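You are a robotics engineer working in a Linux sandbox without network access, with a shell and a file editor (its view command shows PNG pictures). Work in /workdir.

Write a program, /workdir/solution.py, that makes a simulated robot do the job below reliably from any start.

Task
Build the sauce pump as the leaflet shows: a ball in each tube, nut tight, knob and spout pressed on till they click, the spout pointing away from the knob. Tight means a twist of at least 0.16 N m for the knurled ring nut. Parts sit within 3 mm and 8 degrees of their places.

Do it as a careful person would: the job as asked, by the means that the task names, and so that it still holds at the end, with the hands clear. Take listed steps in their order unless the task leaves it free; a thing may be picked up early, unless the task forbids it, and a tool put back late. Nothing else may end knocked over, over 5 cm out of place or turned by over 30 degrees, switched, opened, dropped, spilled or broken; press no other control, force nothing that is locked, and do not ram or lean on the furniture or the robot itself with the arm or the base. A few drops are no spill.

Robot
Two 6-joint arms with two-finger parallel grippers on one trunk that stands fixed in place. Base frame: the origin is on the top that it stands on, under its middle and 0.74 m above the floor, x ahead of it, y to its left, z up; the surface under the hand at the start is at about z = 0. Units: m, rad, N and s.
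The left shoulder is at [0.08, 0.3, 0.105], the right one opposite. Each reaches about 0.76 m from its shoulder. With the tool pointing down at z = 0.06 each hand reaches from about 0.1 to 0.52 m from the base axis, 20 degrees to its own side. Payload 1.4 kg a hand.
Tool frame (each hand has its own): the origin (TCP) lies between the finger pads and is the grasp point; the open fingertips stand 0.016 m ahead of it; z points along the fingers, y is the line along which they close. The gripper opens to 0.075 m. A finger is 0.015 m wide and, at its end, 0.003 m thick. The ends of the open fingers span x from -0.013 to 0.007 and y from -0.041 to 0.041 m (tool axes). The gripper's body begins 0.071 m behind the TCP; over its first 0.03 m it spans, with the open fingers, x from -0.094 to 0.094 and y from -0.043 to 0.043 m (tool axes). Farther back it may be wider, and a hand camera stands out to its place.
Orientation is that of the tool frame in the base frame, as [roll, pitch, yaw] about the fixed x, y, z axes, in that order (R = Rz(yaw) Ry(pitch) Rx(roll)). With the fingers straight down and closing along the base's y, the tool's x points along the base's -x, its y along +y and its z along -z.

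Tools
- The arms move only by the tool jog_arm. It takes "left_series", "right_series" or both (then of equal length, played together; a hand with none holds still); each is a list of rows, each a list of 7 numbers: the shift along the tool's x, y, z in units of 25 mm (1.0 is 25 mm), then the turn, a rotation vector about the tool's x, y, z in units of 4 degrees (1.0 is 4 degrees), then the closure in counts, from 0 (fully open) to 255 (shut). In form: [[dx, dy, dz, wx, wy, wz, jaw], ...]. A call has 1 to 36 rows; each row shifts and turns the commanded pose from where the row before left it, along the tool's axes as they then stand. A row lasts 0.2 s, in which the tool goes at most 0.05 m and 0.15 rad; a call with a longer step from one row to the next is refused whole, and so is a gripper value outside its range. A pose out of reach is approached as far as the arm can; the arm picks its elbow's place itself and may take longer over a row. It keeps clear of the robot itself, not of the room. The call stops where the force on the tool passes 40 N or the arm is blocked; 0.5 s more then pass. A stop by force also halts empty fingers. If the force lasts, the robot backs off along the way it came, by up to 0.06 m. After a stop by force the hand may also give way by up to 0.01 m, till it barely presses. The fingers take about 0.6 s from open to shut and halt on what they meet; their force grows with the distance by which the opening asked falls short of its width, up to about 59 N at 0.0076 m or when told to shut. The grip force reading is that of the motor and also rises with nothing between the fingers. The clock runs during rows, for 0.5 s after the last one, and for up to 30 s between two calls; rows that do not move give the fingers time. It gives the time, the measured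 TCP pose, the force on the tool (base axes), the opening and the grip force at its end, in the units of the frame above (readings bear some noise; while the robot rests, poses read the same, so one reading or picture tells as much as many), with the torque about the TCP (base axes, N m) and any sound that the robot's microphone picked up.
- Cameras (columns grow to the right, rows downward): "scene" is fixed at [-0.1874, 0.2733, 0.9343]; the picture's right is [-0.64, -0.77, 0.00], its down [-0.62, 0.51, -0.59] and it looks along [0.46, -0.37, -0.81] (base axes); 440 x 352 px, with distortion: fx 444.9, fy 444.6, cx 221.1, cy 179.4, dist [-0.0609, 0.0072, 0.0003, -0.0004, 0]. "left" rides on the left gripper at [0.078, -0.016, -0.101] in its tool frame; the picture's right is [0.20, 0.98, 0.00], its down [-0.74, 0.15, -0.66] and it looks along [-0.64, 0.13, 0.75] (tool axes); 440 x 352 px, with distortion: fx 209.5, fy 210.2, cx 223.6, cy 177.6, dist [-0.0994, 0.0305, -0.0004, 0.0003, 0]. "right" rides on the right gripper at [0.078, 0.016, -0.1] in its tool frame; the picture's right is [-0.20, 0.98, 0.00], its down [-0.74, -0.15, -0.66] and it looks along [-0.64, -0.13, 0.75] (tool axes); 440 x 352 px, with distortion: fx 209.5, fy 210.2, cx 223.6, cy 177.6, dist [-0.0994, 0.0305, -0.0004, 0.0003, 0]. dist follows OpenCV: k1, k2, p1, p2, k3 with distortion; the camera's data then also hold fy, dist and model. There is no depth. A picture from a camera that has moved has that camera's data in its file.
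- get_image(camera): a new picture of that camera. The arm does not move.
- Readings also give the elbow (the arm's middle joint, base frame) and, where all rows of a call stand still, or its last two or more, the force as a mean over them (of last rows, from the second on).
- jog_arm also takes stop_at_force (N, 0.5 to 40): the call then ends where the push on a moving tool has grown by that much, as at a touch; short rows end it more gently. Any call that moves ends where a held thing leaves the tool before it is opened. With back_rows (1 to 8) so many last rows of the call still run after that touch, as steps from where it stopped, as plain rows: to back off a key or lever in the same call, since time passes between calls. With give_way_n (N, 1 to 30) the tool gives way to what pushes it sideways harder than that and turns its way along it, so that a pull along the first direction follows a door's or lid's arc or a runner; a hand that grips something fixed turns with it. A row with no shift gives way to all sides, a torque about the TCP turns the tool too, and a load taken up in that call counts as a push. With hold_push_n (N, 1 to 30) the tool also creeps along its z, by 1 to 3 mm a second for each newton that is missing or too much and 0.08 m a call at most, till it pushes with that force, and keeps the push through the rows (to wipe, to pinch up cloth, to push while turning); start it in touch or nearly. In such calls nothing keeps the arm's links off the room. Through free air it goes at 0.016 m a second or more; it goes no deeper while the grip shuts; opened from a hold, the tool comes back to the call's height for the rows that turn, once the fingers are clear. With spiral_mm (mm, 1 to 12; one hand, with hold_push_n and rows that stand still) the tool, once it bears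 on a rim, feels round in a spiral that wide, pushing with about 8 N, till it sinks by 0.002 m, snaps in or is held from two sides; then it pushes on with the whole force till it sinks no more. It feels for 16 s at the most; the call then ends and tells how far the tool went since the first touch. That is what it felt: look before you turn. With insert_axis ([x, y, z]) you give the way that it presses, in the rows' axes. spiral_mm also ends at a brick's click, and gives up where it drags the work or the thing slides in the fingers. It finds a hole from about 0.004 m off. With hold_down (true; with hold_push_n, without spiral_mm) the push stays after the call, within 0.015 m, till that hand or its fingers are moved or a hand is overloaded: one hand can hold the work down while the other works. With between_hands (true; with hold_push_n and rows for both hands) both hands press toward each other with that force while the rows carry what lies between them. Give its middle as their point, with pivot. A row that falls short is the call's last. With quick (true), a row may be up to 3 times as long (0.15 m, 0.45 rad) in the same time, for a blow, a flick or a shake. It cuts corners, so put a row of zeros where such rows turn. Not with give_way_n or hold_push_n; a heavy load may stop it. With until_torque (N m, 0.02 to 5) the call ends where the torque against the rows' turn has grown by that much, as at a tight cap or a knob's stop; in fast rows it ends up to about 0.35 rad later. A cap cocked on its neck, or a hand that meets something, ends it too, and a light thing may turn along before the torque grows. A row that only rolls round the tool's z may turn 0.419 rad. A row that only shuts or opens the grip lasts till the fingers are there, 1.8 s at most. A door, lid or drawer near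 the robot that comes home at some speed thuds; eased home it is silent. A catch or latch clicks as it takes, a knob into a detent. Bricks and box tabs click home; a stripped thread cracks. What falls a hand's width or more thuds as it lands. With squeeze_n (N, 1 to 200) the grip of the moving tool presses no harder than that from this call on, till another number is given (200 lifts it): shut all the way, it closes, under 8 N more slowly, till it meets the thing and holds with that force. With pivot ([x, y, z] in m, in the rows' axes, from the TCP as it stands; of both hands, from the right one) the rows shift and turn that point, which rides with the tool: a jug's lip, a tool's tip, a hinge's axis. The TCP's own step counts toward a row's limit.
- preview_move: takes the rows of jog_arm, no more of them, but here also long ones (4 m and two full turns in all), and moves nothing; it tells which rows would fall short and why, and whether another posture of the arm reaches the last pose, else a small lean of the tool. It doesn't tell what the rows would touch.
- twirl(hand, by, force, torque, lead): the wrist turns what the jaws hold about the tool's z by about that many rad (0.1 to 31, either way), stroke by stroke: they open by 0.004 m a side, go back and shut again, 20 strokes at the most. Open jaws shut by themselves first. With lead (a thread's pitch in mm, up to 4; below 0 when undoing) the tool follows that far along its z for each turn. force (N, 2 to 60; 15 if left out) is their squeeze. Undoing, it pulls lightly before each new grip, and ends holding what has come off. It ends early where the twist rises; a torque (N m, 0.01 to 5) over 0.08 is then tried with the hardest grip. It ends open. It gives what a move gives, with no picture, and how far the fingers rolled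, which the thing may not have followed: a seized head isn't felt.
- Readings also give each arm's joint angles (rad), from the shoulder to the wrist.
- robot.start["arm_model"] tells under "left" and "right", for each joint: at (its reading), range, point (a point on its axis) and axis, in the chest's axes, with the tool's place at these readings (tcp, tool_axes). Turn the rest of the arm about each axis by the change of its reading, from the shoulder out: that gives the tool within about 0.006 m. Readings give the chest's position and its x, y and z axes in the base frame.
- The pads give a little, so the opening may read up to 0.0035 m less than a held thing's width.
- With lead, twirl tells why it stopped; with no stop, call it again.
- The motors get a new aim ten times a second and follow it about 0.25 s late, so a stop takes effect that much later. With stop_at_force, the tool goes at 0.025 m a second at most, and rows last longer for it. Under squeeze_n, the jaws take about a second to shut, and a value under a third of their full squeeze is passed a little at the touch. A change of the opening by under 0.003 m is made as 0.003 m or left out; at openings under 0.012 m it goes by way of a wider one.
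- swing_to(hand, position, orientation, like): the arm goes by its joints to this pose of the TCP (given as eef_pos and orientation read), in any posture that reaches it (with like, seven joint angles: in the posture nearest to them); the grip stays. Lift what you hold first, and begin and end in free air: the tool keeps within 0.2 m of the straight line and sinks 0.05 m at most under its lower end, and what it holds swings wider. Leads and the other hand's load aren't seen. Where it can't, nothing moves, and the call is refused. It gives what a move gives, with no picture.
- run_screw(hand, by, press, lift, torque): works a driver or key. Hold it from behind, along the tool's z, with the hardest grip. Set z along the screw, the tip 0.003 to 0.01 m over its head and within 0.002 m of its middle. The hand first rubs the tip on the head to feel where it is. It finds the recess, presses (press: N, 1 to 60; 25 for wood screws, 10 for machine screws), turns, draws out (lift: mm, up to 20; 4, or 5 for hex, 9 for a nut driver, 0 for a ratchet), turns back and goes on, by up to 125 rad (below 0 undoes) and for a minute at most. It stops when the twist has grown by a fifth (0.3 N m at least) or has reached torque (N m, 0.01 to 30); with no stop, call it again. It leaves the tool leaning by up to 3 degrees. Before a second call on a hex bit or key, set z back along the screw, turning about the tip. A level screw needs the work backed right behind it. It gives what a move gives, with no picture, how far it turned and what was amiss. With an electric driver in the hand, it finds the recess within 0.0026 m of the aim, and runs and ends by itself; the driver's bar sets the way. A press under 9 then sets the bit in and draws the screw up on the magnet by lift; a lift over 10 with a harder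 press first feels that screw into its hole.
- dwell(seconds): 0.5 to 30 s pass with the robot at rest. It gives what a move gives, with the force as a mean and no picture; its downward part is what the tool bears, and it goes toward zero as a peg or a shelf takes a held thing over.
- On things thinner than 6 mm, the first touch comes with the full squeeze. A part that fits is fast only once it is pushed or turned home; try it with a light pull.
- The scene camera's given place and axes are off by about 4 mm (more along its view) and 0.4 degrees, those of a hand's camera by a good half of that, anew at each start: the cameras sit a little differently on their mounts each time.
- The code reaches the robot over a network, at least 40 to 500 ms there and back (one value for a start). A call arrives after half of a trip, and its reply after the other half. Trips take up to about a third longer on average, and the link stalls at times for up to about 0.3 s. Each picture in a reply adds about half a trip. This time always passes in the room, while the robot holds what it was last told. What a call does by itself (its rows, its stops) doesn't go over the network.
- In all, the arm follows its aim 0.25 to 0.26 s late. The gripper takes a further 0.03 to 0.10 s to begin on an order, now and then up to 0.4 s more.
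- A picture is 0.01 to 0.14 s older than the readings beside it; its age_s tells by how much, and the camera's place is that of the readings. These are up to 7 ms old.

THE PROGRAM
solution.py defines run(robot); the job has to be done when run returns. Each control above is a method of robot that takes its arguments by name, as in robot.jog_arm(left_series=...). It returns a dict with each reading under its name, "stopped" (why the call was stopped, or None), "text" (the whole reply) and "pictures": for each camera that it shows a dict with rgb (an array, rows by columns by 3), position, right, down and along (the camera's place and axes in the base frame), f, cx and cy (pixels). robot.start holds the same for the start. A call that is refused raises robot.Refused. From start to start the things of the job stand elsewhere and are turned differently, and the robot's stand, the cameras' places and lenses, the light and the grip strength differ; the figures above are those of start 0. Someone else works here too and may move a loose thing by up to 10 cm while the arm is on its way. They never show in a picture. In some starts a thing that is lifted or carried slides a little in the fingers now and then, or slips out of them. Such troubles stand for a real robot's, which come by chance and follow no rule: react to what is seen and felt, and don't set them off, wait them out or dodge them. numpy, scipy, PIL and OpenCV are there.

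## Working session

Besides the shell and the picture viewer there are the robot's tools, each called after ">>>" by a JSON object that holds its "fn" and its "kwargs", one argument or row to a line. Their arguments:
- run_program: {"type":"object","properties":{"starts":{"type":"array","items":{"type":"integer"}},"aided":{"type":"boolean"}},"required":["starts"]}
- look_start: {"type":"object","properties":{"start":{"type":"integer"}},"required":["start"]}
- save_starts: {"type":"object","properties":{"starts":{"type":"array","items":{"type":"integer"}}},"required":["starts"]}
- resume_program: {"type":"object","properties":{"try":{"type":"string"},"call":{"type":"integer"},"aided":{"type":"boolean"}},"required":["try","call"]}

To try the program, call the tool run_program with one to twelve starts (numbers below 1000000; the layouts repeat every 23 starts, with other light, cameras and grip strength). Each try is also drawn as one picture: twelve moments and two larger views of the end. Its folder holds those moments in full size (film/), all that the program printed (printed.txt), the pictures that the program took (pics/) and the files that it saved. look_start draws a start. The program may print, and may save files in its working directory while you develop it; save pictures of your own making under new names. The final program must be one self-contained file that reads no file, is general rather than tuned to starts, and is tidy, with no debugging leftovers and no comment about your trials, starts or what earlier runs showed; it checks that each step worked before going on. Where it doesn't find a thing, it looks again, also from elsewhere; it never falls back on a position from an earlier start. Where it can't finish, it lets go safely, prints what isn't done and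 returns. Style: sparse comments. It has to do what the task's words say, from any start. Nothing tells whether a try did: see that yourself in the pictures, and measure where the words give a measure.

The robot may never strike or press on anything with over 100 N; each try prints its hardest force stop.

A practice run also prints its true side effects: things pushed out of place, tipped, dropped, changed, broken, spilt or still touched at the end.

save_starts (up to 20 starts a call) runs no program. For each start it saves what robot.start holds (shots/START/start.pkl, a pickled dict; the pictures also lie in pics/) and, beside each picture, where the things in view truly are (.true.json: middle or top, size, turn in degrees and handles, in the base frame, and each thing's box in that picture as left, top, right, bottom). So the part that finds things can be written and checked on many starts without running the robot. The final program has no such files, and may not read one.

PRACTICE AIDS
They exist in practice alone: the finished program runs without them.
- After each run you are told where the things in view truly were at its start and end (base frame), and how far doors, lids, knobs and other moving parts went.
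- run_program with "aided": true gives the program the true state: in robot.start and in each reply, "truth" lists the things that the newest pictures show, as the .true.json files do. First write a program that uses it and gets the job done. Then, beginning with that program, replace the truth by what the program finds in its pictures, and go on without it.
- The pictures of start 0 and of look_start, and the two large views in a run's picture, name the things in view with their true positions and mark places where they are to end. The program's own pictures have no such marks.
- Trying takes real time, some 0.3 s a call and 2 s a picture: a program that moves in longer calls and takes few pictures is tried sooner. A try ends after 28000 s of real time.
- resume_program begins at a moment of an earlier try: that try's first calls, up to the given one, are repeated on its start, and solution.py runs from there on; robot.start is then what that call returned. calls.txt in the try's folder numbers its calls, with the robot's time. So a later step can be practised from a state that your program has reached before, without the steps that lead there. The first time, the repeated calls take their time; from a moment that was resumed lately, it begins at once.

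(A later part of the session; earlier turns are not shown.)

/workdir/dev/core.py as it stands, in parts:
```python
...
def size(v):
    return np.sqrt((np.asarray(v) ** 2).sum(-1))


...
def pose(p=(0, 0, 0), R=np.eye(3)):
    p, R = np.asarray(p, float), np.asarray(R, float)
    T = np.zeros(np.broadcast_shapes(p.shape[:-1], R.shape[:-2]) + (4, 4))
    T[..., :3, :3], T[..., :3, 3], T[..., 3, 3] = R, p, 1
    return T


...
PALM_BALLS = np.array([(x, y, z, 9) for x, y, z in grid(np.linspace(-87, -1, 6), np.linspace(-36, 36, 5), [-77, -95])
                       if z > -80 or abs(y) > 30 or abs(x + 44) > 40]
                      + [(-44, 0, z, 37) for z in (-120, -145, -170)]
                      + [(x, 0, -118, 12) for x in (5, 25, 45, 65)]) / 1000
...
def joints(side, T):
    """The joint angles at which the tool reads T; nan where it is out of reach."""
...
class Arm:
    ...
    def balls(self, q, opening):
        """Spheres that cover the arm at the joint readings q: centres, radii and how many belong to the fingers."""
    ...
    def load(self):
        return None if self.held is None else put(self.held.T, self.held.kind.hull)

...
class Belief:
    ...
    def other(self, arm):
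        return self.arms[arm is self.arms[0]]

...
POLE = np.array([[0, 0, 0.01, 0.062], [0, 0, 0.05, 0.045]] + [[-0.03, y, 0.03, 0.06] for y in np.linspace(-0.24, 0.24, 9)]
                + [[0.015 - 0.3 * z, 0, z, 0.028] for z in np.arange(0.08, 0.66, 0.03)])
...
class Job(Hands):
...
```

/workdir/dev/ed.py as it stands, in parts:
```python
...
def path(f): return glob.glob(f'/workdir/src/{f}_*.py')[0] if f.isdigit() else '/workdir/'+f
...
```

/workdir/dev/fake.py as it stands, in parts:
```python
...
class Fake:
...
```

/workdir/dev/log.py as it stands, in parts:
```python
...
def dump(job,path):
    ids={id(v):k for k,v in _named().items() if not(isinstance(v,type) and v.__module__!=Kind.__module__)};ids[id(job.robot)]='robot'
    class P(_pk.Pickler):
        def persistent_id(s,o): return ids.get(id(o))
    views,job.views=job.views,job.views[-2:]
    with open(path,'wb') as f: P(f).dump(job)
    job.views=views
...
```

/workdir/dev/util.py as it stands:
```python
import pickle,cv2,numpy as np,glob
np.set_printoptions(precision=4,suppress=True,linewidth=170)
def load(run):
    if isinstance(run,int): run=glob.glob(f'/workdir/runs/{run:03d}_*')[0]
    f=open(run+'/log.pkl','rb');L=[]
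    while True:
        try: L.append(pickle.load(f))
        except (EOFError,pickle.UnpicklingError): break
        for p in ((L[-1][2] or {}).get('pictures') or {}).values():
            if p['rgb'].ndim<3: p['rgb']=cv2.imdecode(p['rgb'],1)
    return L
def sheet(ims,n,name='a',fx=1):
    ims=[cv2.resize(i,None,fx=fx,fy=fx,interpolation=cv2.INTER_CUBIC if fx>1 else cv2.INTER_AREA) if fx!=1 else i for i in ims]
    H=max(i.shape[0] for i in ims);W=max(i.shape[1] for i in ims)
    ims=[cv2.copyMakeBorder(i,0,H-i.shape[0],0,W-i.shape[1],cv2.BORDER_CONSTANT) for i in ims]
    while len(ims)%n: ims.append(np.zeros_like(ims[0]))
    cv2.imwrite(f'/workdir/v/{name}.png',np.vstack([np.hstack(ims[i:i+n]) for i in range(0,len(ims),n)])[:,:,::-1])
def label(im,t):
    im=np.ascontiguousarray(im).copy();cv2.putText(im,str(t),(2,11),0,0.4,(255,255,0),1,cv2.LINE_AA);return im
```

```bash
cd /workdir && cat src/40_arm.py && cat src/70_room.py
```

```text
# ---------------------------------------------------------------- the arms

LINKS = np.array([0.02, 0.264, 0.245, 0.06, 0.074, 0.1663, 0.044])
LOW = np.array([-2.583, -1.535, 0.035, -1.535, 0.035, -2.059])
HIGH = np.array([3.019, 2.059, 3.054, 1.535, 3.106, 2.059])
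STIFFNESS = np.array([80.0, 80, 80, 10, 10, 10])
FRICTION = np.array([5, 6, 9, -7, -6.5, 6.5]) / 1000  # as lag in rad; the signs make a shake cancel at the tool
SHAKE = np.geomspace(3.5, 1.5, 7) * (-1) ** np.arange(7)
SWEEP = np.array([0.4, 0.45, 0.4, 0.25, 0.2, 0.1])  # roughly how far the hand goes per rad of each joint
OPEN = 0.075

# How far the true arm may be from its readings. The last two change as it moves.
DOUBTS = dict(zero=[0.01, 0.015, 0.02, 0.06, 0.025, 0.035], flex=[0.002, 0.003, 0.01], play=[0.002] * 3 + [0.005] * 3,
              links=[0.0015] * 7, base=[0.02] * 3 + [0.015] * 3, mount=[0.002] * 3 + [0.003] * 3,
              drift=[0.002] * 3 + [0.003] * 3, slack=[0.001] * 3 + [0.003] * 3)
DOUBT = np.concatenate(list(DOUBTS.values()))
SLOT = {name: slice(end - len(v), end)
        for (name, v), end in zip(DOUBTS.items(), np.cumsum([len(v) for v in DOUBTS.values()]))}

# Sections of a finger from its root to its tip: z, back and front x, thickness, gap to the pad's plane.
FINGER = np.array([[-66, -50, 13, 20, 3], [-55, -41, 7.8, 23.3, 3.5], [-18, -30.5, 7.8, 7.7, 0], [16, -7, 5.2, 2.3, 0]])


def finger_rings(swell):
    rings = capped([np.array([[f + swell, g, z], [f + swell, t + swell, z], [b - swell, min(t, 8) + swell, z],
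                              [b - swell, 0, z]]) + [0, 0, swell] for z, b, f, t, g in FINGER])
    return rings, (rings * [1, -1, 1])[:, ::-1]


def finger_balls():
    balls = []
    for z in (14.5, 11, 7, 3, -1, -6, -11, -17, -24, -32, -41, -51, -60):
        back, front, thick = (np.interp(z, FINGER[:, 0], FINGER[:, k]) for k in (1, 2, 3))
        r = max(thick / 2, 1.5)
        back = min(back, np.interp(z, [-58, -38, -18, 10], [-94, -58, -33, -11]))  # with the web behind the finger
        balls += [(x, r, z, r) for x in np.linspace(back + r, front - r, int((front - back) / (2 * r + 1)) + 1)]
    return np.array(balls) / 1000


FINGER_RINGS, FINGER_BALLS = finger_rings(0), finger_balls()
FINGERS, STOUT_FINGERS = ([Shape([rings]) for rings in finger_rings(swell)] for swell in (0, 1.2))
PALM = Shape([block((-94, -45, -104), (4, 45, -66)), block((-78, -34, -205), (-10, 34, -104)),
              block((4, -32, -125), (94, 32, -88))])
PALM_BALLS = np.array([(x, y, z, 9) for x, y, z in grid(np.linspace(-87, -1, 6), np.linspace(-36, 36, 5), [-77, -95])
                       if z > -80 or abs(y) > 30 or abs(x + 44) > 40]
                      + [(-44, 0, z, 37) for z in (-120, -145, -170)]
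                      + [(x, 0, -118, 12) for x in (5, 25, 45, 65)]) / 1000
LIMB = Shape([block((-36, -36, -30), (36, 36, 290))])


def chain(side, q, links=LINKS):
    """The frames of upper arm, forearm, wrist and tool at the joint angles q."""
    q, L = np.moveaxis(q, -1, 0), np.moveaxis(links, -1, 0)
    upper = shift(0.06, 0.3 * side, 0.105) @ about(2, -side * q[0]) @ shift(L[0]) @ about(1, q[1])
    fore = upper @ shift(z=L[1]) @ about(1, q[2])
    wrist = fore @ shift(-L[3], 0, L[2]) @ about(1, q[3])
    hand = wrist @ shift(z=L[4]) @ about(0, -side * (q[4] - np.pi / 2)) @ about(2, -side * q[5])
    return upper, fore, wrist, hand @ shift(L[6], 0, L[5])


def joints(side, T):
    """The joint angles at which the tool reads T; nan where it is out of reach."""
    w = put(T, np.array([-LINKS[6], 0, -LINKS[5]])) - [0.06, 0.3 * side, 0.105]
    heading = np.arctan2(w[..., 1], w[..., 0])
    M = about(2, -heading) @ T
    pitch = (np.arctan2(M[..., 0, 2], M[..., 2, 2]) + np.pi / 4) % (2 * np.pi) - np.pi / 4
    swing = -np.arcsin(np.clip(M[..., 1, 2], -1, 1))
    roll = yaw(about(0, -swing) @ about(1, -pitch) @ M)
    x, h = size(w[..., :2]) - LINKS[0] - LINKS[4] * np.sin(pitch), w[..., 2] - LINKS[4] * np.cos(pitch)
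    a, b = LINKS[1], np.hypot(LINKS[2], LINKS[3])
    bend = (x * x + h * h - a * a - b * b) / (2 * a * b)
    bend = np.arccos(np.where(abs(bend) < 1, bend, np.nan))
    q2 = np.arctan2(x, h) - np.arctan2(b * np.sin(bend), a + b * np.cos(bend))
    q3 = bend + np.arctan2(LINKS[3], LINKS[2])
    return np.stack([-side * heading, q2, q3, pitch - q2 - q3, np.pi / 2 - side * swing, -side * roll], -1)


def leeway(q):
    """How far the joints are from their stops, from a straight elbow and from a folded wrist."""
    room = np.minimum(q - LOW - [0, 0, 0.45, 0, 0.3, 0], HIGH - q - [0, 0, 0.2, 0, 0.3, 0]).min(-1)
    return np.nan_to_num(room, nan=-1.0)


def weight_torques(q):
    wrist = 1.5 * np.sin(q[..., 1:4].sum(-1)) * np.sin(q[..., 4])
    fore = q[..., 1] + q[..., 2]
    elbow = wrist + 4.6 * np.sin(fore) - 1.1 * np.cos(fore)
    return np.stack([elbow + 8 * np.sin(q[..., 1]), elbow, wrist], -1)


def seen_pose(picture):
    axes = np.c_[picture["right"], picture["down"], picture["along"]]
    return pose(picture["position"], Rotation.from_matrix(axes).as_matrix())


class Arm:
    """One arm: its calibration, and a drive that makes up for the friction and softness of its joints."""

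    def __init__(self, robot, name):
        self.robot, self.name, self.side = robot, name, 1.0 if name == "left" else -1.0
        self.errors = np.zeros(len(DOUBT))
        self.way, self.bias, self.travelled = np.zeros(6), np.zeros(6), np.zeros(6)
        self.held, self.jaw, self.heard, self.q = None, 0.0, "", None
        self.read(robot.start)
        self.goal = self.aim = self.q
        self.trail, self.mishaps = [], []
        self.aim_known, self.usable, self.parked, self.first_view = False, False, False, None
        self.mount = inv(chain(self.side, self.q)[3]) @ seen_pose(robot.start["pictures"][name])

    def read(self, reply):
        turn = Rotation.from_euler("xyz", reply[self.name + "_orientation"]).as_matrix()
        self.now_at(joints(self.side, pose(reply[self.name + "_eef_pos"], turn)))
        self.width = reply[self.name + "_gripper_width"]
        self.listen(reply)

    def listen(self, reply):
        self.heard += " ".join(line for line in reply["text"].splitlines() if line.startswith("heard"))

    def now_at(self, q):
        if self.q is not None:
            self.travelled += abs(q - self.q)
            self.way = np.clip(self.way + (q - self.q) / 0.005, -1, 1)
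        self.q = q

    def frames(self, q, errors=None, way=0.0):
        e = self.errors if errors is None else errors
        true = q + e[..., SLOT["zero"]] + e[..., SLOT["drift"]] + e[..., SLOT["slack"]] + e[..., SLOT["play"]] * way
        true[..., 1:4] += e[..., SLOT["flex"]] * weight_torques(q)
        foot = shift(0.06, 0.3 * self.side)
        base = nudge(foot, e[..., SLOT["base"]]) @ inv(foot)
        return [base @ T for T in chain(self.side, true, LINKS + e[..., SLOT["links"]])]

    def tool(self, errors=None):
        return self.frames(self.q, errors, self.way)[3]

    def eye(self, errors=None):
        """The camera in the tool frame."""
        return nudge(self.mount, (self.errors if errors is None else errors)[..., SLOT["mount"]])

    def solve(self, T, exact=True, way=0.0):
        """The joint readings at which the tool truly is at T."""
        foot = shift(0.06, 0.3 * self.side)
        rough = foot @ inv(nudge(foot, self.errors[SLOT["base"]]))
        want = joints(self.side, rough @ T)
        q = want - self.errors[SLOT["zero"]]
        for _ in range(2 * exact):
            q = q + want - joints(self.side, rough @ self.frames(q, way=way)[3])
        return q

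    def balls(self, q, opening):
        """Spheres that cover the arm at the joint readings q: centres, radii and how many belong to the fingers."""
        upper, fore, wrist, tool = self.frames(q)
        along = np.linspace(0, 1, 7)[:, None]
        groups = [(tool @ shift(y=opening / 2), FINGER_BALLS), (tool @ shift(y=-opening / 2), FINGER_BALLS * [1, -1, 1, 1]),
                  (tool, np.vstack([PALM_BALLS, [*put(self.mount, -0.009 * UP), 0.021]])),
                  (wrist, np.array([[0, 0, 0, 0.04], [0, 0, 0.04, 0.036], [0.045, 0, 0.074, 0.04]])),
                  (fore, along * [0, 0, 0.21, 0] + [-0.055, 0, 0.02, 0.038]),
                  (upper, along * [0, 0, 0.264, 0] + [0, 0, 0, 0.048])]
        centres = np.concatenate([put(T, b[:, :3]) for T, b in groups], -2)
        return centres, np.concatenate([b[:, 3] for _, b in groups]), 2 * len(FINGER_BALLS)

    def opening(self):
        return OPEN * (1 - self.jaw / 255)

    def load(self):
        return None if self.held is None else put(self.held.T, self.held.kind.hull)

    def fingers(self, shapes=FINGERS):
        return [(shape, shift(y=sign * self.width / 2)) for shape, sign in zip(shapes, (1, -1))]

    def solids(self):
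        upper, fore, _, tool = self.frames(self.q, way=self.way)
        return ([(shape, tool @ T) for shape, T in self.fingers(STOUT_FINGERS)]
                + [(PALM, tool), (LIMB, upper), (LIMB, fore @ shift(-0.055))])

    def effort(self, q, force, point):
        """How far the joints' aims must lead for a force at a point of the tool frame."""
        P = put(chain(self.side, q[..., None, :] + np.vstack([np.zeros(6), np.eye(6) * 1e-5]))[3], point)
        return ((P[..., 1:, :] - P[..., :1, :]) * np.asarray(force)[..., None, :]).sum(-1) / 1e-5 / STIFFNESS

    def sag(self, q):
        if self.held is None:
            return self.bias
        kind = self.held.kind
        return self.bias + self.effort(q, UP * 9.8 * kind.mass, put(self.held.T, kind.shape.middle))

    def synchronise(self):
        """Learns the commanded pose by naming one. Only in free air."""
        T = chain(self.side, self.q + self.sag(self.q))[3]
        self.read(self.robot.swing_to(hand=self.name, position=T[:3, 3].tolist(),
                                      orientation=Rotation.from_matrix(T[:3, :3]).as_euler("xyz").tolist()))
        self.aim, self.goal, self.aim_known = joints(self.side, T), self.q, True

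    def send(self, aims, **options):
        aims = np.vstack([self.aim, np.clip(aims, LOW + 0.005, HIGH - 0.005)])
        T = chain(self.side, aims)[3]
        step = gap(T[:-1], T[1:])
        pieces = np.maximum(size(step[:, :3]) / 0.046, size(step[:, 3:]) / 0.14).astype(int) + 1
        aims = np.vstack([aims[:1]] + [np.linspace(a, b, n + 1)[1:] for a, b, n in zip(aims, aims[1:], pieces)])
        T = chain(self.side, aims)[3]
        rows = gap(np.eye(4), inv(T[:-1]) @ T[1:]) / np.repeat([0.025, np.radians(4)], 3)
        rows = np.c_[rows, np.full(len(rows), self.jaw)]
        for first in range(0, len(rows), 36):
            reply = self.robot.jog_arm(**{self.name + "_series": rows[first:first + 36].tolist()}, **options)
            self.read(reply)
            if reply["stopped"] or "out of reach" in reply["text"]:
                self.goal = self.aim = self.q
                self.aim_known = False
                raise Trouble(f"the {self.name} arm {reply['stopped'] or 'fell short'}")
        self.aim = aims[-1]

    def drive(self, path, lead=0.0, shake=0.0, settle=False):
        """Goes through the joint readings of path, one a row. A shake frees the joints of their friction."""
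        path = np.atleast_2d(path)
        if shake:
            extra = np.outer((-1) ** np.arange(len(path)), FRICTION) * shake
        else:
            extra = np.clip(np.diff(path, axis=0, prepend=self.goal[None]) / 0.001, -1, 1) * abs(FRICTION)
        aims = path + self.sag(path) + lead
        end = aims[-1] + np.outer(np.r_[SHAKE, 0] if settle else [0], FRICTION)
        self.goal = path[-1]
        self.trail.append(path)
        self.send(np.vstack([aims + extra, end if settle or shake else aims[-1] + extra[-1]]))
        if settle or shake:
            self.way = self.way / 2
            self.travelled += 0.005

    def line(self, T, step=0.012, start=None):
        """The joint readings that take the tool straight to T."""
        start = self.frames(self.goal)[3] if start is None else start
        x = gap(start, T)
        n = int(max(size(x[:3]), size(x[3:]) * 0.15) / step) + 1
        path = self.solve(nudge(start, np.linspace(0, 1, n + 1)[1:, None] * x))
        if (leeway(path) < -0.02).any():
            raise Trouble(f"the {self.name} arm does not reach")
        return path

    def reach(self, T, tolerance=0.001, step=0.012):
        """Goes straight to T, in free air, and makes up for what the joints fall short."""
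        self.drive(self.line(T, step), settle=True)
        for _ in range(3):
            short = self.solve(T, way=self.way) - self.q
            if size(gap(self.tool(), T)[:3]) < tolerance:
                break
            if size(gap(self.frames(self.q)[3], self.frames(self.q + self.bias + short)[3])[:3]) > 0.02:
                raise Trouble(f"the {self.name} hand meets something")
            self.bias = self.bias + 0.7 * short
            self.drive(self.goal, settle=True)

    def retrace(self):
        """Backs out to where the last long move ended."""
        if not self.aim_known:
            self.synchronise()
        if self.trail:
            path = np.vstack(self.trail)[::-1]
            path = path[np.flatnonzero(size((path - path[0]) * SWEEP) < 0.004)[-1]:]
            self.bias = self.bias / 2
            self.drive(np.vstack([path[:-1:2], path[-1]]))
        self.trail = []

    def set_jaw(self, opening, squeeze=None):
        self.jaw = float(np.clip(255 * (1 - opening / OPEN), 0, 255))
        self.send(np.tile(self.aim, (1 if squeeze is None else 2, 1)), **({"squeeze_n": squeeze} if squeeze else {}))


# ---------------------------------------------------------------- moving about

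POLE = np.array([[0, 0, 0.01, 0.062], [0, 0, 0.05, 0.045]] + [[-0.03, y, 0.03, 0.06] for y in np.linspace(-0.24, 0.24, 9)]
                + [[0.015 - 0.3 * z, 0, z, 0.028] for z in np.arange(0.08, 0.66, 0.03)])
TALLEST = 0.135


class Room(Belief):
    """Plans moves that keep clear of the things, the furniture and the robot."""

    def all_of(self, kind):
        return [t for t in self.things if t.kind is kind]

    def before_wall(self, P):
        """How far the points are in front of the leaflet's prop, behind which nothing is known."""
        room = np.ones(P.shape[:-1])
        for leaflet in self.all_of(LEAFLET):
            room = 0.09 - (P - leaflet.T[:3, 3]) @ leaflet.T[:3, 1]
        return room

    def ground(self, P):
        height = np.zeros(P.shape[:-1])
        for board in self.all_of(BOARD):
            height += 0.01 * (abs((P - board.T[:3, 3]) @ board.T[:3, :2]) < [0.126, 0.071]).all(-1)
        return height

    def obstacles(self, arm, moved=None, parked=False):
        """A function that gives the clearance of the arm and its load at rows of joint readings.

        moved: other poses for some of the things, or None for those that are to be left out.
        """
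        poses = {t: t.T for t in self.things if t.hand is None} | (moved or {})
        points = [put(T, t.kind.points) for t, T in poses.items() if T is not None]
        tree = cKDTree(np.vstack(points + [[[0, 0, -1]]]), balanced_tree=False)
        other = self.other(arm)
        robot = [POLE] + [[[0.06, 0.3 * a.side, z, 0.05] for z in (0.02, 0.06)] for a in self.arms]
        if not (parked and other.usable):
            centres, radii, fingers = other.balls(other.q, other.width)
            robot.append(np.c_[centres, np.maximum(radii, 0.01) + 0.025][np.r_[:fingers:9, fingers:len(radii)]])
        robot = np.vstack(robot)
        robot_tree = cKDTree(robot[:, :3])

        def clearance(q, opening=None, load=None, floor=0.0, tips=0.0):
            """floor: a height to stay above. tips: how much nearer to the ground the fingers may come."""
            centres, radii, fingers = arm.balls(q, max(arm.width, arm.opening()) if opening is None else opening)
            is_finger = np.arange(len(radii)) < fingers
            radii = radii + 0.005 * ~is_finger + 0.002 * (is_finger & (radii > 0.006))
            upper_arm = size(centres[:, -7:, None] - centres[:, None, [0, fingers // 2, -18, -15]]).min(1)
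            shoulder = size(centres[:, :-14] - centres[:, -7:-6]) - radii[:-14] - 0.05
            folded = np.minimum((upper_arm - [0.08, 0.08, 0.08, 0.1]).min(1), shoulder.min(1))
            height = centres[..., 2] - np.maximum(self.ground(centres) - tips * is_finger, np.c_[floor] - tips)
            if load is not None:
                carried = put(arm.frames(q)[3], load)
                centres, radii = np.concatenate([carried, centres], 1), np.r_[np.full(len(load), 0.002), radii]
                height = np.c_[carried[..., 2] - 0.5 * np.c_[floor], height]
            room = np.minimum(tree.query(centres, distance_upper_bound=0.08)[0], self.before_wall(centres))
            far, i = robot_tree.query(centres[:, :-7], 2, distance_upper_bound=0.15)
            far = (far - np.r_[robot[:, 3], 0][i]).min(2) - 0.008
            room[:, :-7] = np.minimum(room[:, :-7], np.minimum(far, height[:, :-7]))
            return np.minimum((room - radii).min(1), folded)

        return clearance

    def route(self, arm, goal):
        """The corners of a short free way through random postures. Away from its ends it stays above all parts."""
        clearance, load = self.obstacles(arm), arm.load()
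        nodes = ends = np.array([arm.goal, goal])
        at_ends, tools = clearance(ends, load=load) - 0.002, arm.frames(ends)[3]
        lowest = put(tools, np.zeros((1, 3)) if load is None else load)[..., 2].min(1)

        def margins(q):
            """The clearance at each of the joint readings, unless their nearness to an end excuses it."""
            away = size((arm.frames(q)[3][:, None, :3, 3] - tools[:, :3, 3])[..., :2])
            room = clearance(q, load=load, floor=np.clip((lowest - 0.1 + 1.2 * away).min(1), 0, TALLEST - 0.01))
            room[room >= (at_ends + 0.15 * size((q[:, None] - ends) * SWEEP)).min(1)] = np.inf
            return np.where(leeway(q) > min(0.02, leeway(ends).min() - 0.01), room, -1)

        def least(a, b):
            q = np.linspace(a, b, int(size((b - a) * SWEEP) / 0.012) + 4)
            rough = margins(q[np.r_[2:len(q):7, -3]]).min()
            return rough if rough < 0.008 else margins(q).min()

        tested = {}
        for stray, margin in ((0, 0.018), (0.12, 0.018), (0.25, 0.015), (0.45, 0.012), (0.3, 0.009), (0.8, 0.009), (0.2, 0.004)):
            mix = np.clip(RANDOM.uniform(-0.4, 1.4, (90, 1)), 0, 1)
            q = ends[0] + mix * (ends[1] - ends[0]) + stray * RANDOM.normal([0, -0.9, 0, 0, 0, 0], 0.7, (90, 6))
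            if not stray:
                leaned = ends[:, None] - np.outer([0.12, 0.25, 0.45], [0, 1, 0, -0.2, 0, 0])
                steps = np.array([0.03, 0.07, 0.12])
                backed = np.hstack([shift(z=steps) @ tools[:, None], tools[:, None] @ shift(z=-steps[:2])])
                q = np.hstack([leaned, arm.solve(backed)]).reshape(-1, 6)
                q = q[np.isfinite(q).all(1)]
            nodes = np.vstack([nodes, q[margins(q) > margin][:18]])
            cost = size((nodes[:, None] - nodes) * SWEEP) + 0.03
            for (a, b), room in tested.items():
                cost[a, b] = cost[b, a] = cost[a, b] * (room > margin)
            for _ in range(130):
                before, way = dijkstra(cost, indices=0, return_predecessors=True)[1], [1]
                if before[1] < 0:
                    break
                while way[0]:
                    way.insert(0, before[way[0]])
                for a, b in sorted(zip(way, way[1:]), key=min):
                    if (a, b) not in tested:
                        tested[a, b] = least(nodes[a], nodes[b])
                    if tested[a, b] <= margin:
                        cost[a, b] = cost[b, a] = 0
                        break
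                else:
                    return nodes[way]
        raise Trouble(f"the {arm.name} arm finds no free way")

    def travel(self, arm, goal, settle=False):
        if not arm.aim_known:
            arm.synchronise()
        corners, path = self.route(arm, goal), []
        speed = 1.0 if arm.held is None else 0.7
        for a, b in zip(corners, corners[1:]):
            rows = int(max(size((b - a) * SWEEP) / 0.05, size(b - a) / 0.15) / speed) + 1
            t = np.linspace(0, 1, rows + 2)[1:]
            path.append(a + np.outer(t - np.sin(2 * np.pi * t) / 14, b - a))
        arm.parked, arm.bias = False, arm.bias / 2
        arm.trail = []
        try:
            arm.drive(np.vstack(path), settle=settle)
        finally:
            arm.trail = [arm.goal[None]]

    def park(self, arm):
        if arm.usable and not arm.parked:
            q = np.array([self.stance(arm, heading) for heading in (-0.4, 0, 0.4, 0.8)])
            self.travel(arm, q[self.first_clear(arm, q, 0.03) or 0])
            arm.parked = True

    def outlooks(self, arm, targets, near, far, n=1500):
        """Random joint readings that put one of the targets into the clear part of the picture, and the cameras."""
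        targets = targets[RANDOM.integers(len(targets), size=n)]
        heading = np.arctan2(targets[:, 1] - 0.3 * arm.side, targets[:, 0] - 0.06)
        a = RANDOM.uniform([-0.7, 1.6, -1, -2], [0.7, 3.3, 1, 2], (n, 4)).T
        camera = about(2, heading + a[0]) @ about(1, a[1]) @ about(0, a[2]) @ about(2, a[3]) @ arm.eye()
        spot = unit(RANDOM.uniform([-0.3, -0.6, 1], [0.3, -0.35, 1], (n, 3))) * RANDOM.uniform(near, far, (n, 1))
        camera[:, :3, 3] = targets - (camera[:, :3, :3] @ spot[..., None])[..., 0]
        q = arm.solve(camera @ inv(arm.eye()), exact=False)
        good = leeway(q) > 0.06
        return q[good], camera[good]

    def first_clear(self, arm, q, margin, floor=0.0):
        """The index of the first of the joint readings that has this margin, with the other arm parked."""
        clearance = self.obstacles(arm, parked=True)
        for first in range(0, min(len(q), 200), 20):
            good = np.flatnonzero(clearance(q[first:first + 20], load=arm.load(), floor=floor) > margin)
            if len(good):
                return first + good[0]
        return None

    def stance(self, arm, heading, tilt=0.45, reach=0.2, height=0.25):
        """A posture with the hand drawn in over the arm's foot; a positive heading is toward the middle."""
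        T = shift(0.06, 0.3 * arm.side) @ about(2, -arm.side * heading) @ shift(reach, 0, height) @ about(1, np.pi - tilt)
        return joints(arm.side, T)
```

```bash
cd /workdir && cat dev/rp.py && cat > /tmp/a.py <<'E'
from rp import *
import pickle,sys
def calls(run):
    f=open(f'/workdir/runs/{run}/log.pkl','rb');L=[]
    while True:
        try: L.append(pickle.load(f))
        except EOFError: return L
import glob,os
for run in sorted(glob.glob('/workdir/runs/03[03]_*')):
    run=os.path.basename(run)
    L=calls(run)
    for i,(n,a,r) in enumerate(L):
        if r.get('stopped') or 'out of reach' in r.get('text',''):
            side='left' if 'left_series' in a or a.get('hand')=='left' else 'right'
            print('==',run,i,n,side,len(a.get(side+'_series',[])),'stopped:',r.get('stopped'))
            print('   ',[l[:400] for l in r['text'].splitlines() if 'reach' in l or 'stopp' in l])
            print('   before',np.round(L[i-1][2].get(side+'_joint angles',0),2) if side+'_joint angles' in L[i-1][2] else '', 'after',np.round(r[side+'_joint angles'],2),np.round(r[side+'_eef_pos'],3))
E
dev/py /tmp/a.py 2>&1 | tail -70
```

```text
"""offline replay helpers"""
from util import *
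import core as C, json
from core import *
exec(open('/workdir/dev/log.py').read())
class Stub:
    def __init__(s,L): s.start=L[0][2]; s.next=None
    def get_image(s,camera): return s.next
def alltruth(n):
    D={}
    for f in glob.glob(f'/workdir/shots/{n%23}/pics/*.true.json'):
        t=json.load(open(f))
        for o in (t if isinstance(t,list) else t['things']): D[(o['name'],tuple(o['centre']))]=o
    return list(D.values())
def logtruth(L):
    D={}
    for n,a,r in L:
        for o in r.get('truth') or []:
            k=o['name']
            if k in KINDS and not any(p['name']==k and size(np.subtract(p['centre'],o['centre']))<.004 for p in D.values()): D[len(D)]=o
    return list(D.values())
def replay(L,room,upto=None):
    for i,(n,a,r) in enumerate(L[:upto]):
        if n=='get_image' and a['camera']!='scene':
            room.robot.next=r
            v=room.photograph(room.arms[a['camera']=='right']); v.i=i
            yield v
        elif n in('jog_arm','swing_to'):
            for arm in room.arms:
                if arm.name+'_series' in a or a.get('hand')==arm.name: arm.read(r)
def overlay(v,things,fx=2,col=(255,0,255),T=None):
    im=cv2.resize(v.rgb,None,fx=fx,fy=fx,interpolation=cv2.INTER_CUBIC)
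    sol=[(t.kind.shape,t.where()) if hasattr(t,'kind') else t for t in things]
    for k,(sh,T) in enumerate(sol):
        i=v.visible_edges(sh,T,[s for j,s in enumerate(sol) if j!=k])
        P=put(T,sh.P[i]);uv=v.project(P);uv=uv[v.sees(uv)]
        for u in ((uv+.5)*fx-.5).round().astype(int):
            if 0<=u[1]<im.shape[0] and 0<=u[0]<im.shape[1]: im[u[1],u[0]]=col
    return im
ORD=[CROCK,BOARD,LEAFLET,KNOB,BODY,LID,NUT,COLLAR,PLUNGER,SPRING,SPOUT,BALL]
def calibrated(path):
    L=load(path);room=Room(Stub(L));tr=logtruth(L)
    for o in tr:
        if o['tilt']<3 and KINDS[o['name']] not in (SPRING,BALL): room.add(KINDS[o['name']],tpose(o),resting(.0005,.006))
    V=[]
    for v in replay(L,room):
        if not any(w.arm is v.arm for w in V): room.sight_fingers(v)
        v.res=room.observe(v,room.things)
        V.append(v)
    return room,V,tr
== 030_start108 178 jog_arm right 16 stopped: stopped in row 15 (right hand): the held thing left the tool; the commanded pose is now the measured one
    ['stopped in row 15 (right hand): the held thing left the tool; the commanded pose is now the measured one']
   before [-0.27 -0.05  0.    1.74  0.78  1.   -0.18] after [ 0.04 -0.04  0.    2.1   0.13  0.94 -0.53] [ 0.467 -0.204  0.145]
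Traceback (most recent call last):
  File "/tmp/a.py", line 11, in <module>
    L=calls(run)
  File "/tmp/a.py", line 4, in calls
    f=open(f'/workdir/runs/{run}/log.pkl','rb');L=[]
FileNotFoundError: [Errno 2] No such file or directory: '/workdir/runs/030_start131/log.pkl'
```

```bash
cd /workdir && grep -n "Refused" runs/033_start200/dev.txt | head -3; tail -12 runs/033_start200/calls.txt | cut -c1-400
```

```text
214:Refused: it found no way there; nothing moved
150 380.4 s jog_arm
151 384.5 s jog_arm
152 384.7 s get_image
153 386.2 s jog_arm
154 392.6 s jog_arm
155 392.8 s get_image
156 394.3 s jog_arm
157 396.3 s jog_arm
158 396.6 s get_image
159 402.6 s jog_arm
160 402.8 s get_image
161 404.2 s jog_arm
```

```bash
cd /workdir && sed -i "s#/workdir/runs/03\[03\]_\*#/workdir/runs/033_*#" /tmp/a.py && dev/py /tmp/a.py 2>&1 | tail -70
```

```text
== 033_start200 161 jog_arm right 11 stopped: None
    ["right hand out of reach, approached as far as the arm can: row 2 (row 2: the arm would meet the robot's body; short by 0.007 m and 0.0 rad)"]
   before  after [-1.42  0.14  0.    2.18  1.39  1.39  0.28] [ 0.119 -0.407  0.068]
== 033_start202 623 jog_arm left 9 stopped: None
    ['left hand out of reach, approached as far as the arm can: row 1 (row 1: the arm would meet the other arm; short by 0.005 m and 0.017 rad)']
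   before  after [ 1.54  0.77  0.    1.01  1.34  2.61 -1.62] [ 0.239 -0.155  0.183]
== 033_start202 625 jog_arm left 3 stopped: None
    ['left hand out of reach, approached as far as the arm can: row 1 (row 1: the arm would meet the other arm; short by 0.012 m and 0.017 rad)']
   before [ 1.54  0.76  0.    1.01  1.35  2.61 -1.62] after [ 1.54  0.78  0.    0.97  1.41  2.62 -1.61] [ 0.239 -0.152  0.188]
== 033_start202 632 jog_arm left 10 stopped: stopped in row 9 (left hand): the arm was blocked (forearm on the other arm); the commanded pose is now the measured one
    ['left hand out of reach, approached as far as the arm can: row 8 (row 8: the arm would meet the other arm; short by 0.01 m and 0.017 rad)', 'stopped in row 9 (left hand): the arm was blocked (forearm on the other arm); the commanded pose is now the measured one']
   before [ 1.38  0.53  0.    0.97  1.44  2.52 -1.47] after [ 1.54  0.69  0.    0.88  1.48  2.6  -1.6 ] [ 0.239 -0.14   0.248]
== 033_start202 639 jog_arm left 10 stopped: stopped in row 8 (right hand): the arm was blocked; the commanded pose is now the measured one
    ['stopped in row 8 (right hand): the arm was blocked; the commanded pose is now the measured one']
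   before [ 1.38  0.52  0.    1.    1.42  2.52 -1.48] after [ 1.53  0.7   0.    0.95  1.4   2.6  -1.6 ] [ 0.241 -0.145  0.225]
== 033_start205 240 jog_arm right 10 stopped: None
    ["right hand out of reach, approached as far as the arm can: row 3 (row 3: the arm would meet the robot's body; short by 0.005 m and 0.017 rad)"]
   before  after [ 1.4  -0.03  0.    2.28  0.43  1.5  -0.13] [0.108 0.005 0.027]
== 033_start205 253 jog_arm left 9 stopped: None
    ["left hand out of reach, approached as far as the arm can: row 2 (row 2: the arm would meet the robot's body; short by 0.007 m and 0.017 rad)"]
   before  after [ 1.34 -0.05  0.    2.35  0.3   1.44 -0.21] [ 0.118 -0.011  0.021]
== 033_start208 672 jog_arm right 36 stopped: None
    ["right hand out of reach, approached as far as the arm can: row 28 (row 28: the arm can't take that pose from this posture; short by 0.025 m and 0.122 rad)"]
   before  after [ 2.07 -1.2   0.    2.12  0.67  1.82  0.1 ] [ 0.011 -0.136  0.347]
== 033_start208 682 jog_arm left 33 stopped: None
    ['left hand out of reach, approached as far as the arm can: row 31 (row 31: the arm would meet the other arm; short by 0.006 m and 0.017 rad)']
   before  after [1.55 0.51 0.   0.92 1.27 1.89 0.06] [ 0.119 -0.142  0.201]
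```

```bash
cd /workdir && cat > dev/self_ev.py <<'E'
from rp import *
import pickle,sys,glob,os,re
def calls(run):
    f=open(f'/workdir/runs/{run}/log.pkl','rb');L=[]
    while True:
        try: L.append(pickle.load(f))
        except Exception: return L
def J(r,side):
    return joints(1. if side=='left' else -1.,pose(r[side+'_eef_pos'],Rotation.from_euler('xyz',r[side+'_orientation']).as_matrix()))
out=[];allq=[]
for p in sorted(glob.glob('/workdir/runs/*/log.pkl')):
    run=p.split('/')[-2]
    L=calls(run);q={}
    for i,(n,a,r) in enumerate(L):
        if 'left_eef_pos' not in r: continue
        prev=dict(q)
        for s in('left','right'): q[s]=J(r,s)
        if n!='jog_arm': continue
        side='left' if 'left_series' in a else 'right'
        t=r.get('text','')
        bad='would meet' in t or 'blocked (' in t or "can't take" in t
        allq.append((side,q[side],q['left' if side=='right' else 'right'],r[side+'_gripper_width'],bad))
        if bad:
            why=re.findall(r'row (\d+): ([^;]*); short by ([\d.]+)',t)
            out.append(dict(run=run,i=i,side=side,q=q[side],prev=prev[side],other=q['left' if side=='right' else 'right'],why=why,stop=r.get('stopped'),rows=a[side+'_series'],width=r[side+'_gripper_width']))
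pickle.dump((out,allq),open('/workdir/dev/self_ev.pkl','wb'))
for e in out: print(e['run'],e['i'],e['side'],e['q'].round(2),e['other'].round(2),len(e['rows']),e['why'][:1],(e['stop'] or '')[25:80])
print(len(allq))
E
dev/py self_ev.py 2>&1 | cut -c1-260 | tail -60
```

```text
020_start4 107 left [ 1.5   0.72  0.64  1.13  1.64 -1.67] [-0.41 -0.38  1.63  1.45  1.57 -0.  ] 36 [('34', 'the arm would meet the other arm', '0.005')] 
020_start4 108 left [ 1.5   0.72  0.64  1.13  1.64 -1.67] [-0.41 -0.38  1.63  1.45  1.57 -0.  ] 2 [('1', 'the arm would meet the other arm', '0.032')] 
020_start4 119 right [0.84 0.83 0.72 0.87 1.21 1.79] [ 0.7  -0.07  1.56  1.54  1.66 -0.93] 28 [('26', 'the arm would meet the other arm', '0.038')] 
020_start4 150 left [ 1.99 -0.34  2.29  1.4   1.68  0.2 ] [-0.53 -0.32  1.56  1.46  1.57 -0.04] 29 [('8', "the arm would meet the robot's body", '0.003')] 
020_start4 154 left [ 1.98 -0.34  2.3   1.4   1.68  0.2 ] [-0.53 -0.32  1.56  1.45  1.57 -0.04] 23 [('1', "the arm would meet the robot's body", '0.019')] 
020_start4 156 left [ 1.99 -0.37  2.3   1.42  1.68  0.25] [-0.53 -0.32  1.56  1.45  1.57 -0.04] 35 [('2', "the arm would meet the robot's body", '0.005')] 
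020_start4 158 left [ 1.99 -0.37  2.3   1.42  1.67  0.24] [-0.53 -0.32  1.56  1.45  1.57 -0.04] 33 [('1', "the arm would meet the robot's body", '0.008')] 
020_start4 160 left [ 2.   -0.37  2.3   1.42  1.68  0.24] [-0.53 -0.32  1.56  1.45  1.57 -0.04] 6 [('1', "the arm would meet the robot's body", '0.009')] 
020_start4 162 left [ 2.01 -0.37  2.29  1.43  1.68  0.25] [-0.53 -0.32  1.56  1.45  1.57 -0.04] 36 [('1', "the arm would meet the robot's body", '0.01')] 
020_start4 163 left [ 2.   -0.37  2.29  1.43  1.68  0.25] [-0.53 -0.32  1.56  1.45  1.57 -0.04] 11 [('1', "the arm would meet the robot's body", '0.006')] 
020_start4 165 left [ 2.01 -0.3   2.29  1.42  1.68  0.2 ] [-0.53 -0.32  1.56  1.46  1.57 -0.04] 36 [('3', "the arm would meet the robot's body", '0.005')] 
020_start4 166 left [ 2.01 -0.3   2.29  1.42  1.68  0.2 ] [-0.53 -0.32  1.56  1.46  1.57 -0.04] 6 [('1', "the arm would meet the robot's body", '0.005')] 
020_start4 182 left [ 2.47  0.25  2.17  1.56  1.62 -0.93] [-0.53 -0.32  1.57  1.45  1.57 -0.04] 23 [] and): the arm was blocked (hand on the robot's body); t
021_start5 94 right [ 0.91 -0.3   2.37  0.84  1.61  0.35] [-0.39 -0.38  1.62  1.45  1.57  0.  ] 9 [] and): the arm was blocked (hand on something outside); 
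021_start5 157 right [ 2.34  0.06  2.35  1.14  1.98 -0.56] [-0.39 -0.38  1.62  1.45  1.57  0.  ] 11 [('3', "the arm would meet the robot's body", '0.01')] 
021_start5 159 right [ 2.33  0.06  2.37  1.12  1.99 -0.58] [-0.39 -0.38  1.62  1.45  1.57  0.  ] 4 [('1', "the arm would meet the robot's body", '0.011')] 
021_start5 164 right [ 2.37  0.07  2.31  1.2   1.97 -0.55] [-0.39 -0.38  1.62  1.45  1.57  0.  ] 11 [('1', "the arm would meet the robot's body", '0.007')] 
021_start5 166 right [ 2.35  0.07  2.35  1.14  1.98 -0.57] [-0.39 -0.38  1.62  1.45  1.57  0.  ] 4 [('1', "the arm would meet the robot's body", '0.016')] 
021_start5 171 right [ 2.37  0.07  2.31  1.2   1.96 -0.54] [-0.39 -0.38  1.62  1.45  1.57  0.  ] 11 [('1', "the arm would meet the robot's body", '0.009')] 
021_start5 173 right [ 2.35  0.07  2.34  1.15  1.98 -0.56] [-0.39 -0.38  1.62  1.45  1.57  0.  ] 4 [('1', "the arm would meet the robot's body", '0.017')] 
024_start9 45 left [1.34 0.75 0.69 1.   1.41 1.45] [-0.4  -0.37  1.62  1.45  1.57  0.  ] 36 [('34', 'the arm would meet the other arm', '0.003')] 
026_start44 44 right [ 1.62  0.63  1.03  1.36  2.2  -1.56] [-0.4  -0.38  1.62  1.45  1.57 -0.  ] 36 [('36', 'the arm would meet the other arm', '0.026')] 
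026_start62 621 right [-0.35 -1.22  2.62  1.42  0.69  1.89] [-0.4  -0.38  1.62  1.45  1.57  0.  ] 10 [('1', "the arm would meet the robot's body", '0.004')] 
026_start62 640 right [-0.3  -1.25  2.63  1.38  0.71  1.97] [-0.4  -0.38  1.62  1.45  1.57  0.  ] 10 [('1', "the arm would meet the robot's body", '0.003')] 
026_start62 664 right [-0.43 -1.24  2.62  1.46  0.66  1.8 ] [-0.4  -0.38  1.62  1.45  1.57  0.  ] 9 [('1', "the arm would meet the robot's body", '0.003')] 
026_start62 690 right [-0.33 -1.23  2.62  1.38  0.7   1.93] [-0.4  -0.38  1.62  1.45  1.57  0.  ] 7 [('1', "the arm would meet the robot's body", '0.004')] 
026_start62 712 right [-0.29 -1.25  2.62  1.36  0.71  1.98] [-0.4  -0.38  1.62  1.45  1.57  0.  ] 10 [('1', "the arm would meet the robot's body", '0.003')] 
030_start25 28 right [-0.25 -0.35  1.62  1.45  1.2  -0.15] [-0.4  -0.38  1.63  1.44  1.58 -0.01] 21 [] hand): the arm was blocked (hand on something outside);
033_start200 161 right [-1.42  0.14  2.18  1.39  1.39  0.28] [-0.4  -0.38  1.62  1.45  1.57  0.  ] 11 [('2', "the arm would meet the robot's body", '0.007')] 
033_start202 623 left [ 1.54  0.77  1.01  1.34  2.61 -1.62] [-0.39 -0.38  1.61  1.46  1.58  0.01] 9 [('1', 'the arm would meet the other arm', '0.005')] 
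033_start202 625 left [ 1.54  0.78  0.97  1.41  2.61 -1.61] [-0.39 -0.38  1.61  1.46  1.58  0.01] 3 [('1', 'the arm would meet the other arm', '0.012')] 
033_start202 632 left [ 1.54  0.69  0.88  1.48  2.6  -1.6 ] [-0.38 -0.37  1.61  1.46  1.58  0.01] 10 [('8', 'the arm would meet the other arm', '0.01')] nd): the arm was blocked (forearm on the other arm); th
033_start205 240 right [ 1.39 -0.03  2.28  0.43  1.5  -0.13] [-0.4  -0.38  1.62  1.45  1.57 -0.01] 10 [('3', "the arm would meet the robot's body", '0.005')] 
033_start205 253 left [ 1.34 -0.05  2.35  0.3   1.44 -0.21] [-0.4  -0.38  1.63  1.44  1.57  0.  ] 9 [('2', "the arm would meet the robot's body", '0.007')] 
033_start208 672 right [ 2.15 -1.2   2.12  0.67  1.89  0.11] [-0.4  -0.38  1.62  1.45  1.57 -0.  ] 36 [('28', "the arm can't take that pose from this posture", '0.025')] 
033_start208 682 left [1.55 0.51 0.92 1.27 1.89 0.05] [-0.4  -0.38  1.62  1.45  1.57  0.  ] 33 [('31', 'the arm would meet the other arm', '0.006')] 
26163
```

```bash
cd /workdir && cat > dev/self2.py <<'E'
from rp import *
from fake import Fake
out,allq=pickle.load(open('/workdir/dev/self_ev.pkl','rb'))
j=Job(Fake(0));A={a.name:a for a in j.arms}
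def names(f): return ['fing']*f+['palm']*(len(PALM_BALLS))+['cam']+['wrist']*3+['fore']*7+['upper']*7
def near(side,q,qo,w):
    a=A[side];o=j.other(a)
    c,r,f=a.balls(q,w);c2,r2,f2=o.balls(qo,.075);N=names(f)
    D=size(c[:,None]-c2)-r[:,None]-r2;i,k=np.unravel_index(D.argmin(),D.shape)
    feet=np.array([[0.06, 0.3 * b.side, z, 0.05] for z in (0.02, 0.06) for b in j.arms])
    res=[(round(D.min(),3),N[i],N[k],c[i].round(3),c2[k].round(3))]
    for B in (POLE,feet):
        D=size(c[:-7,None]-B[:,:3])-r[:-7,None]-B[:,3];i,k=np.unravel_index(D.argmin(),D.shape)
        res.append((round(D.min(),3),N[i],c[i].round(3),B[k].round(2)))
    return res
for e in out:
    if e['run'][:3]=='020' and e['i']>150 and e['i']<170 or e['run'][:3]=='021' and e['i']>157: continue
    R=near(e['side'],e['q'],e['other'],e['width']);w=e['why'][0][1] if e['why'] else e['stop'][40:90]
    print(e['run'],e['i'],e['side'],w[-18:],*([R[0]] if 'other' in w else R[1:]))
E
dev/py self2.py 2>&1 | sed 's/array//g; s/np.float64//g' | cut -c1-240; cat dev/p_self.py | head -40
```

```text
020_start4 107 left meet the other arm ((-0.003), 'fing', 'upper', ([ 0.065, -0.253,  0.28 ]), ([ 0.018, -0.282,  0.268]))
020_start4 108 left meet the other arm ((-0.004), 'fing', 'upper', ([ 0.064, -0.253,  0.279]), ([ 0.018, -0.282,  0.268]))
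020_start4 119 right meet the other arm ((0.004), 'cam', 'palm', ([0.329, 0.197, 0.311]), ([0.3  , 0.18 , 0.309]))
020_start4 150 left t the robot's body ((0.007), 'fing', ([0.017, 0.22 , 0.075]), ([-0.03,  0.24,  0.03,  0.06])) ((0.034), 'fing', ([0.054, 0.218, 0.081]), ([0.06, 0.3 , 0.06, 0.05]))
020_start4 182 left body); the command ((-0.029), 'fing', ([-0.032,  0.193,  0.064]), ([-0.03,  0.18,  0.03,  0.06])) ((0.032), 'fing', ([0.017, 0.229, 0.075]), ([0.06, 0.3 , 0.06, 0.05]))
021_start5 94 right tside); the comman ((0.07), 'cam', ([ 0.079, -0.181,  0.134]), ([-0.03, -0.18,  0.03,  0.06])) ((0.07), 'cam', ([ 0.079, -0.181,  0.134]), ([ 0.06, -0.3 ,  0.06,  0.05]))
021_start5 157 right t the robot's body ((-0.054), 'fing', ([-0.035, -0.178,  0.044]), ([-0.03, -0.18,  0.03,  0.06])) ((0.066), 'fing', ([ 0.01 , -0.186,  0.073]), ([ 0.06, -0.3 ,  0.06,  0.05]))
024_start9 45 left meet the other arm ((-0.004), 'cam', 'upper', ([ 0.044, -0.226,  0.306]), ([ 0.004, -0.277,  0.31 ]))
026_start44 44 right meet the other arm ((0.051), 'fing', 'upper', ([0.066, 0.187, 0.18 ]), ([0.049, 0.295, 0.187]))
026_start62 621 right t the robot's body ((0.087), 'palm', ([ 0.084, -0.255,  0.136]), ([-0.03, -0.24,  0.03,  0.06])) ((0.032), 'palm', ([ 0.084, -0.255,  0.136]), ([ 0.06, -0.3 ,  0.06,  0.05]))
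026_start62 640 right t the robot's body ((0.086), 'palm', ([ 0.084, -0.254,  0.135]), ([-0.03, -0.24,  0.03,  0.06])) ((0.032), 'palm', ([ 0.084, -0.254,  0.135]), ([ 0.06, -0.3 ,  0.06,  0.05]))
026_start62 664 right t the robot's body ((0.086), 'palm', ([ 0.084, -0.256,  0.134]), ([-0.03, -0.24,  0.03,  0.06])) ((0.031), 'palm', ([ 0.084, -0.256,  0.134]), ([ 0.06, -0.3 ,  0.06,  0.05]))
026_start62 690 right t the robot's body ((0.09), 'palm', ([ 0.087, -0.256,  0.137]), ([-0.03, -0.24,  0.03,  0.06])) ((0.034), 'palm', ([ 0.087, -0.256,  0.137]), ([ 0.06, -0.3 ,  0.06,  0.05]))
026_start62 712 right t the robot's body ((0.09), 'palm', ([ 0.087, -0.254,  0.137]), ([-0.03, -0.24,  0.03,  0.06])) ((0.035), 'palm', ([ 0.087, -0.254,  0.137]), ([ 0.06, -0.3 ,  0.06,  0.05]))
030_start25 28 right utside); the comma ((0.234), 'fore', ([-0.005, -0.284,  0.412]), ([-0.1 ,  0.  ,  0.38,  0.03])) ((0.193), 'cam', ([ 0.145, -0.302,  0.31 ]), ([ 0.06, -0.3 ,  0.06,  0.05]))
033_start200 161 right t the robot's body ((0.138), 'fing', ([ 0.097, -0.392,  0.059]), ([-0.03, -0.24,  0.03,  0.06])) ((0.048), 'fing', ([ 0.097, -0.392,  0.059]), ([ 0.06, -0.3 ,  0.06,  0.05]))
033_start202 623 left meet the other arm ((0.052), 'palm', 'upper', ([ 0.07 , -0.157,  0.231]), ([ 0.033, -0.289,  0.228]))
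033_start202 625 left meet the other arm ((0.05), 'wrist', 'upper', ([ 0.073, -0.157,  0.308]), ([ 0.003, -0.277,  0.309]))
033_start202 632 left meet the other arm ((0.069), 'palm', 'upper', ([ 0.071, -0.139,  0.298]), ([ 0.004, -0.278,  0.31 ]))
033_start205 240 right t the robot's body ((0.009), 'fing', ([0.072, 0.002, 0.027]), ([0.  , 0.  , 0.01, 0.06])) ((0.115), 'cam', ([ 0.088, -0.118,  0.085]), ([ 0.06, -0.3 ,  0.06,  0.05]))
033_start205 253 left t the robot's body ((0.018), 'fing', ([ 0.082, -0.003,  0.024]), ([0.  , 0.  , 0.01, 0.06])) ((0.118), 'cam', ([0.103, 0.117, 0.068]), ([0.06, 0.3 , 0.06, 0.05]))
033_start208 672 right  from this posture ((0.116), 'fing', ([-0.014, -0.127,  0.345]), ([-0.08,  0.  ,  0.32,  0.03])) ((0.149), 'cam', ([ 0.014, -0.247,  0.268]), ([ 0.06, -0.3 ,  0.06,  0.05]))
033_start208 682 left meet the other arm ((0.045), 'palm', 'upper', ([ 0.066, -0.196,  0.296]), ([ 0.019, -0.283,  0.269]))
def run(robot):
    job=Job(robot);out=[]
    for arm in job.arms: arm.synchronise();arm.usable=True
    arm=job.arms[1];job.travel(job.arms[0],job.stance(job.arms[0],-0.4));cl=job.obstacles(arm,parked=True);t0=_time.time()
    while len(out)<420 and _time.time()-t0<900:
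        q=RANDOM.uniform([-1.2,-1.45,1.9,-0.5,0.35,-2],[2.4,0.6,2.85,1.5,2.8,2])
        path=np.linspace(arm.aim,q,35);T=chain(arm.side,path)[3]
        if (abs(joints(arm.side,T)-path)>1e-3).any() or not np.isfinite(joints(arm.side,T)).all() or T[:,2,3].min()<0.02: continue
        c=cl(path,0.075,tips=0.02)
        if c[-1]>0.025 or c[-1]<-0.03 or c.argmin()<30: continue
        rows=gap(np.eye(4),inv(T[:-1])@T[1:])/np.repeat([0.025,np.radians(4)],3)
        try: r=robot.preview_move(right_series=np.c_[rows,np.zeros(len(rows))].tolist())
        except robot.Refused as e: continue
        out.append((path,r['text']))
    _pk.dump(out,open('self.pkl','wb'));print(len(out));print([o[1][:400] for o in out if 'meet' in o[1]][:2])
```

```bash
cd /workdir && ls runs/033_start200/film runs/033_start200 | head -40; python3 - <<'E'
from PIL import Image
import glob
f=sorted(glob.glob('/workdir/runs/033_start200/film/*'))
im=Image.open(f[-1]);print(f[-1],im.size)
a=Image.open('/workdir/start0/pics/000_scene.png').convert('RGB').resize((880,704))
b=im.convert('RGB');b=b.resize((int(b.width*704/b.height),704))
o=Image.new('RGB',(880+b.width,704));o.paste(a,(0,0));o.paste(b,(880,0));o.save('/workdir/v/a.png')
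E
```

```text
runs/033_start200:
calls.txt
dev.txt
film
film.png
log.pkl
pics
printed.txt
shots.pkl
solution.py
state0.pkl
state1.pkl
state2.pkl
state3.pkl
state4.pkl
trouble155.pkl
trouble161.pkl

runs/033_start200/film:
00_0s.png
01_23s.png
02_46s.png
03_65s.png
04_85s.png
05_152s.png
06_169s.png
07_213s.png
08_258s.png
09_307s.png
10_363s.png
11_406s.png
/workdir/runs/033_start200/film/11_406s.png (640, 400)
```

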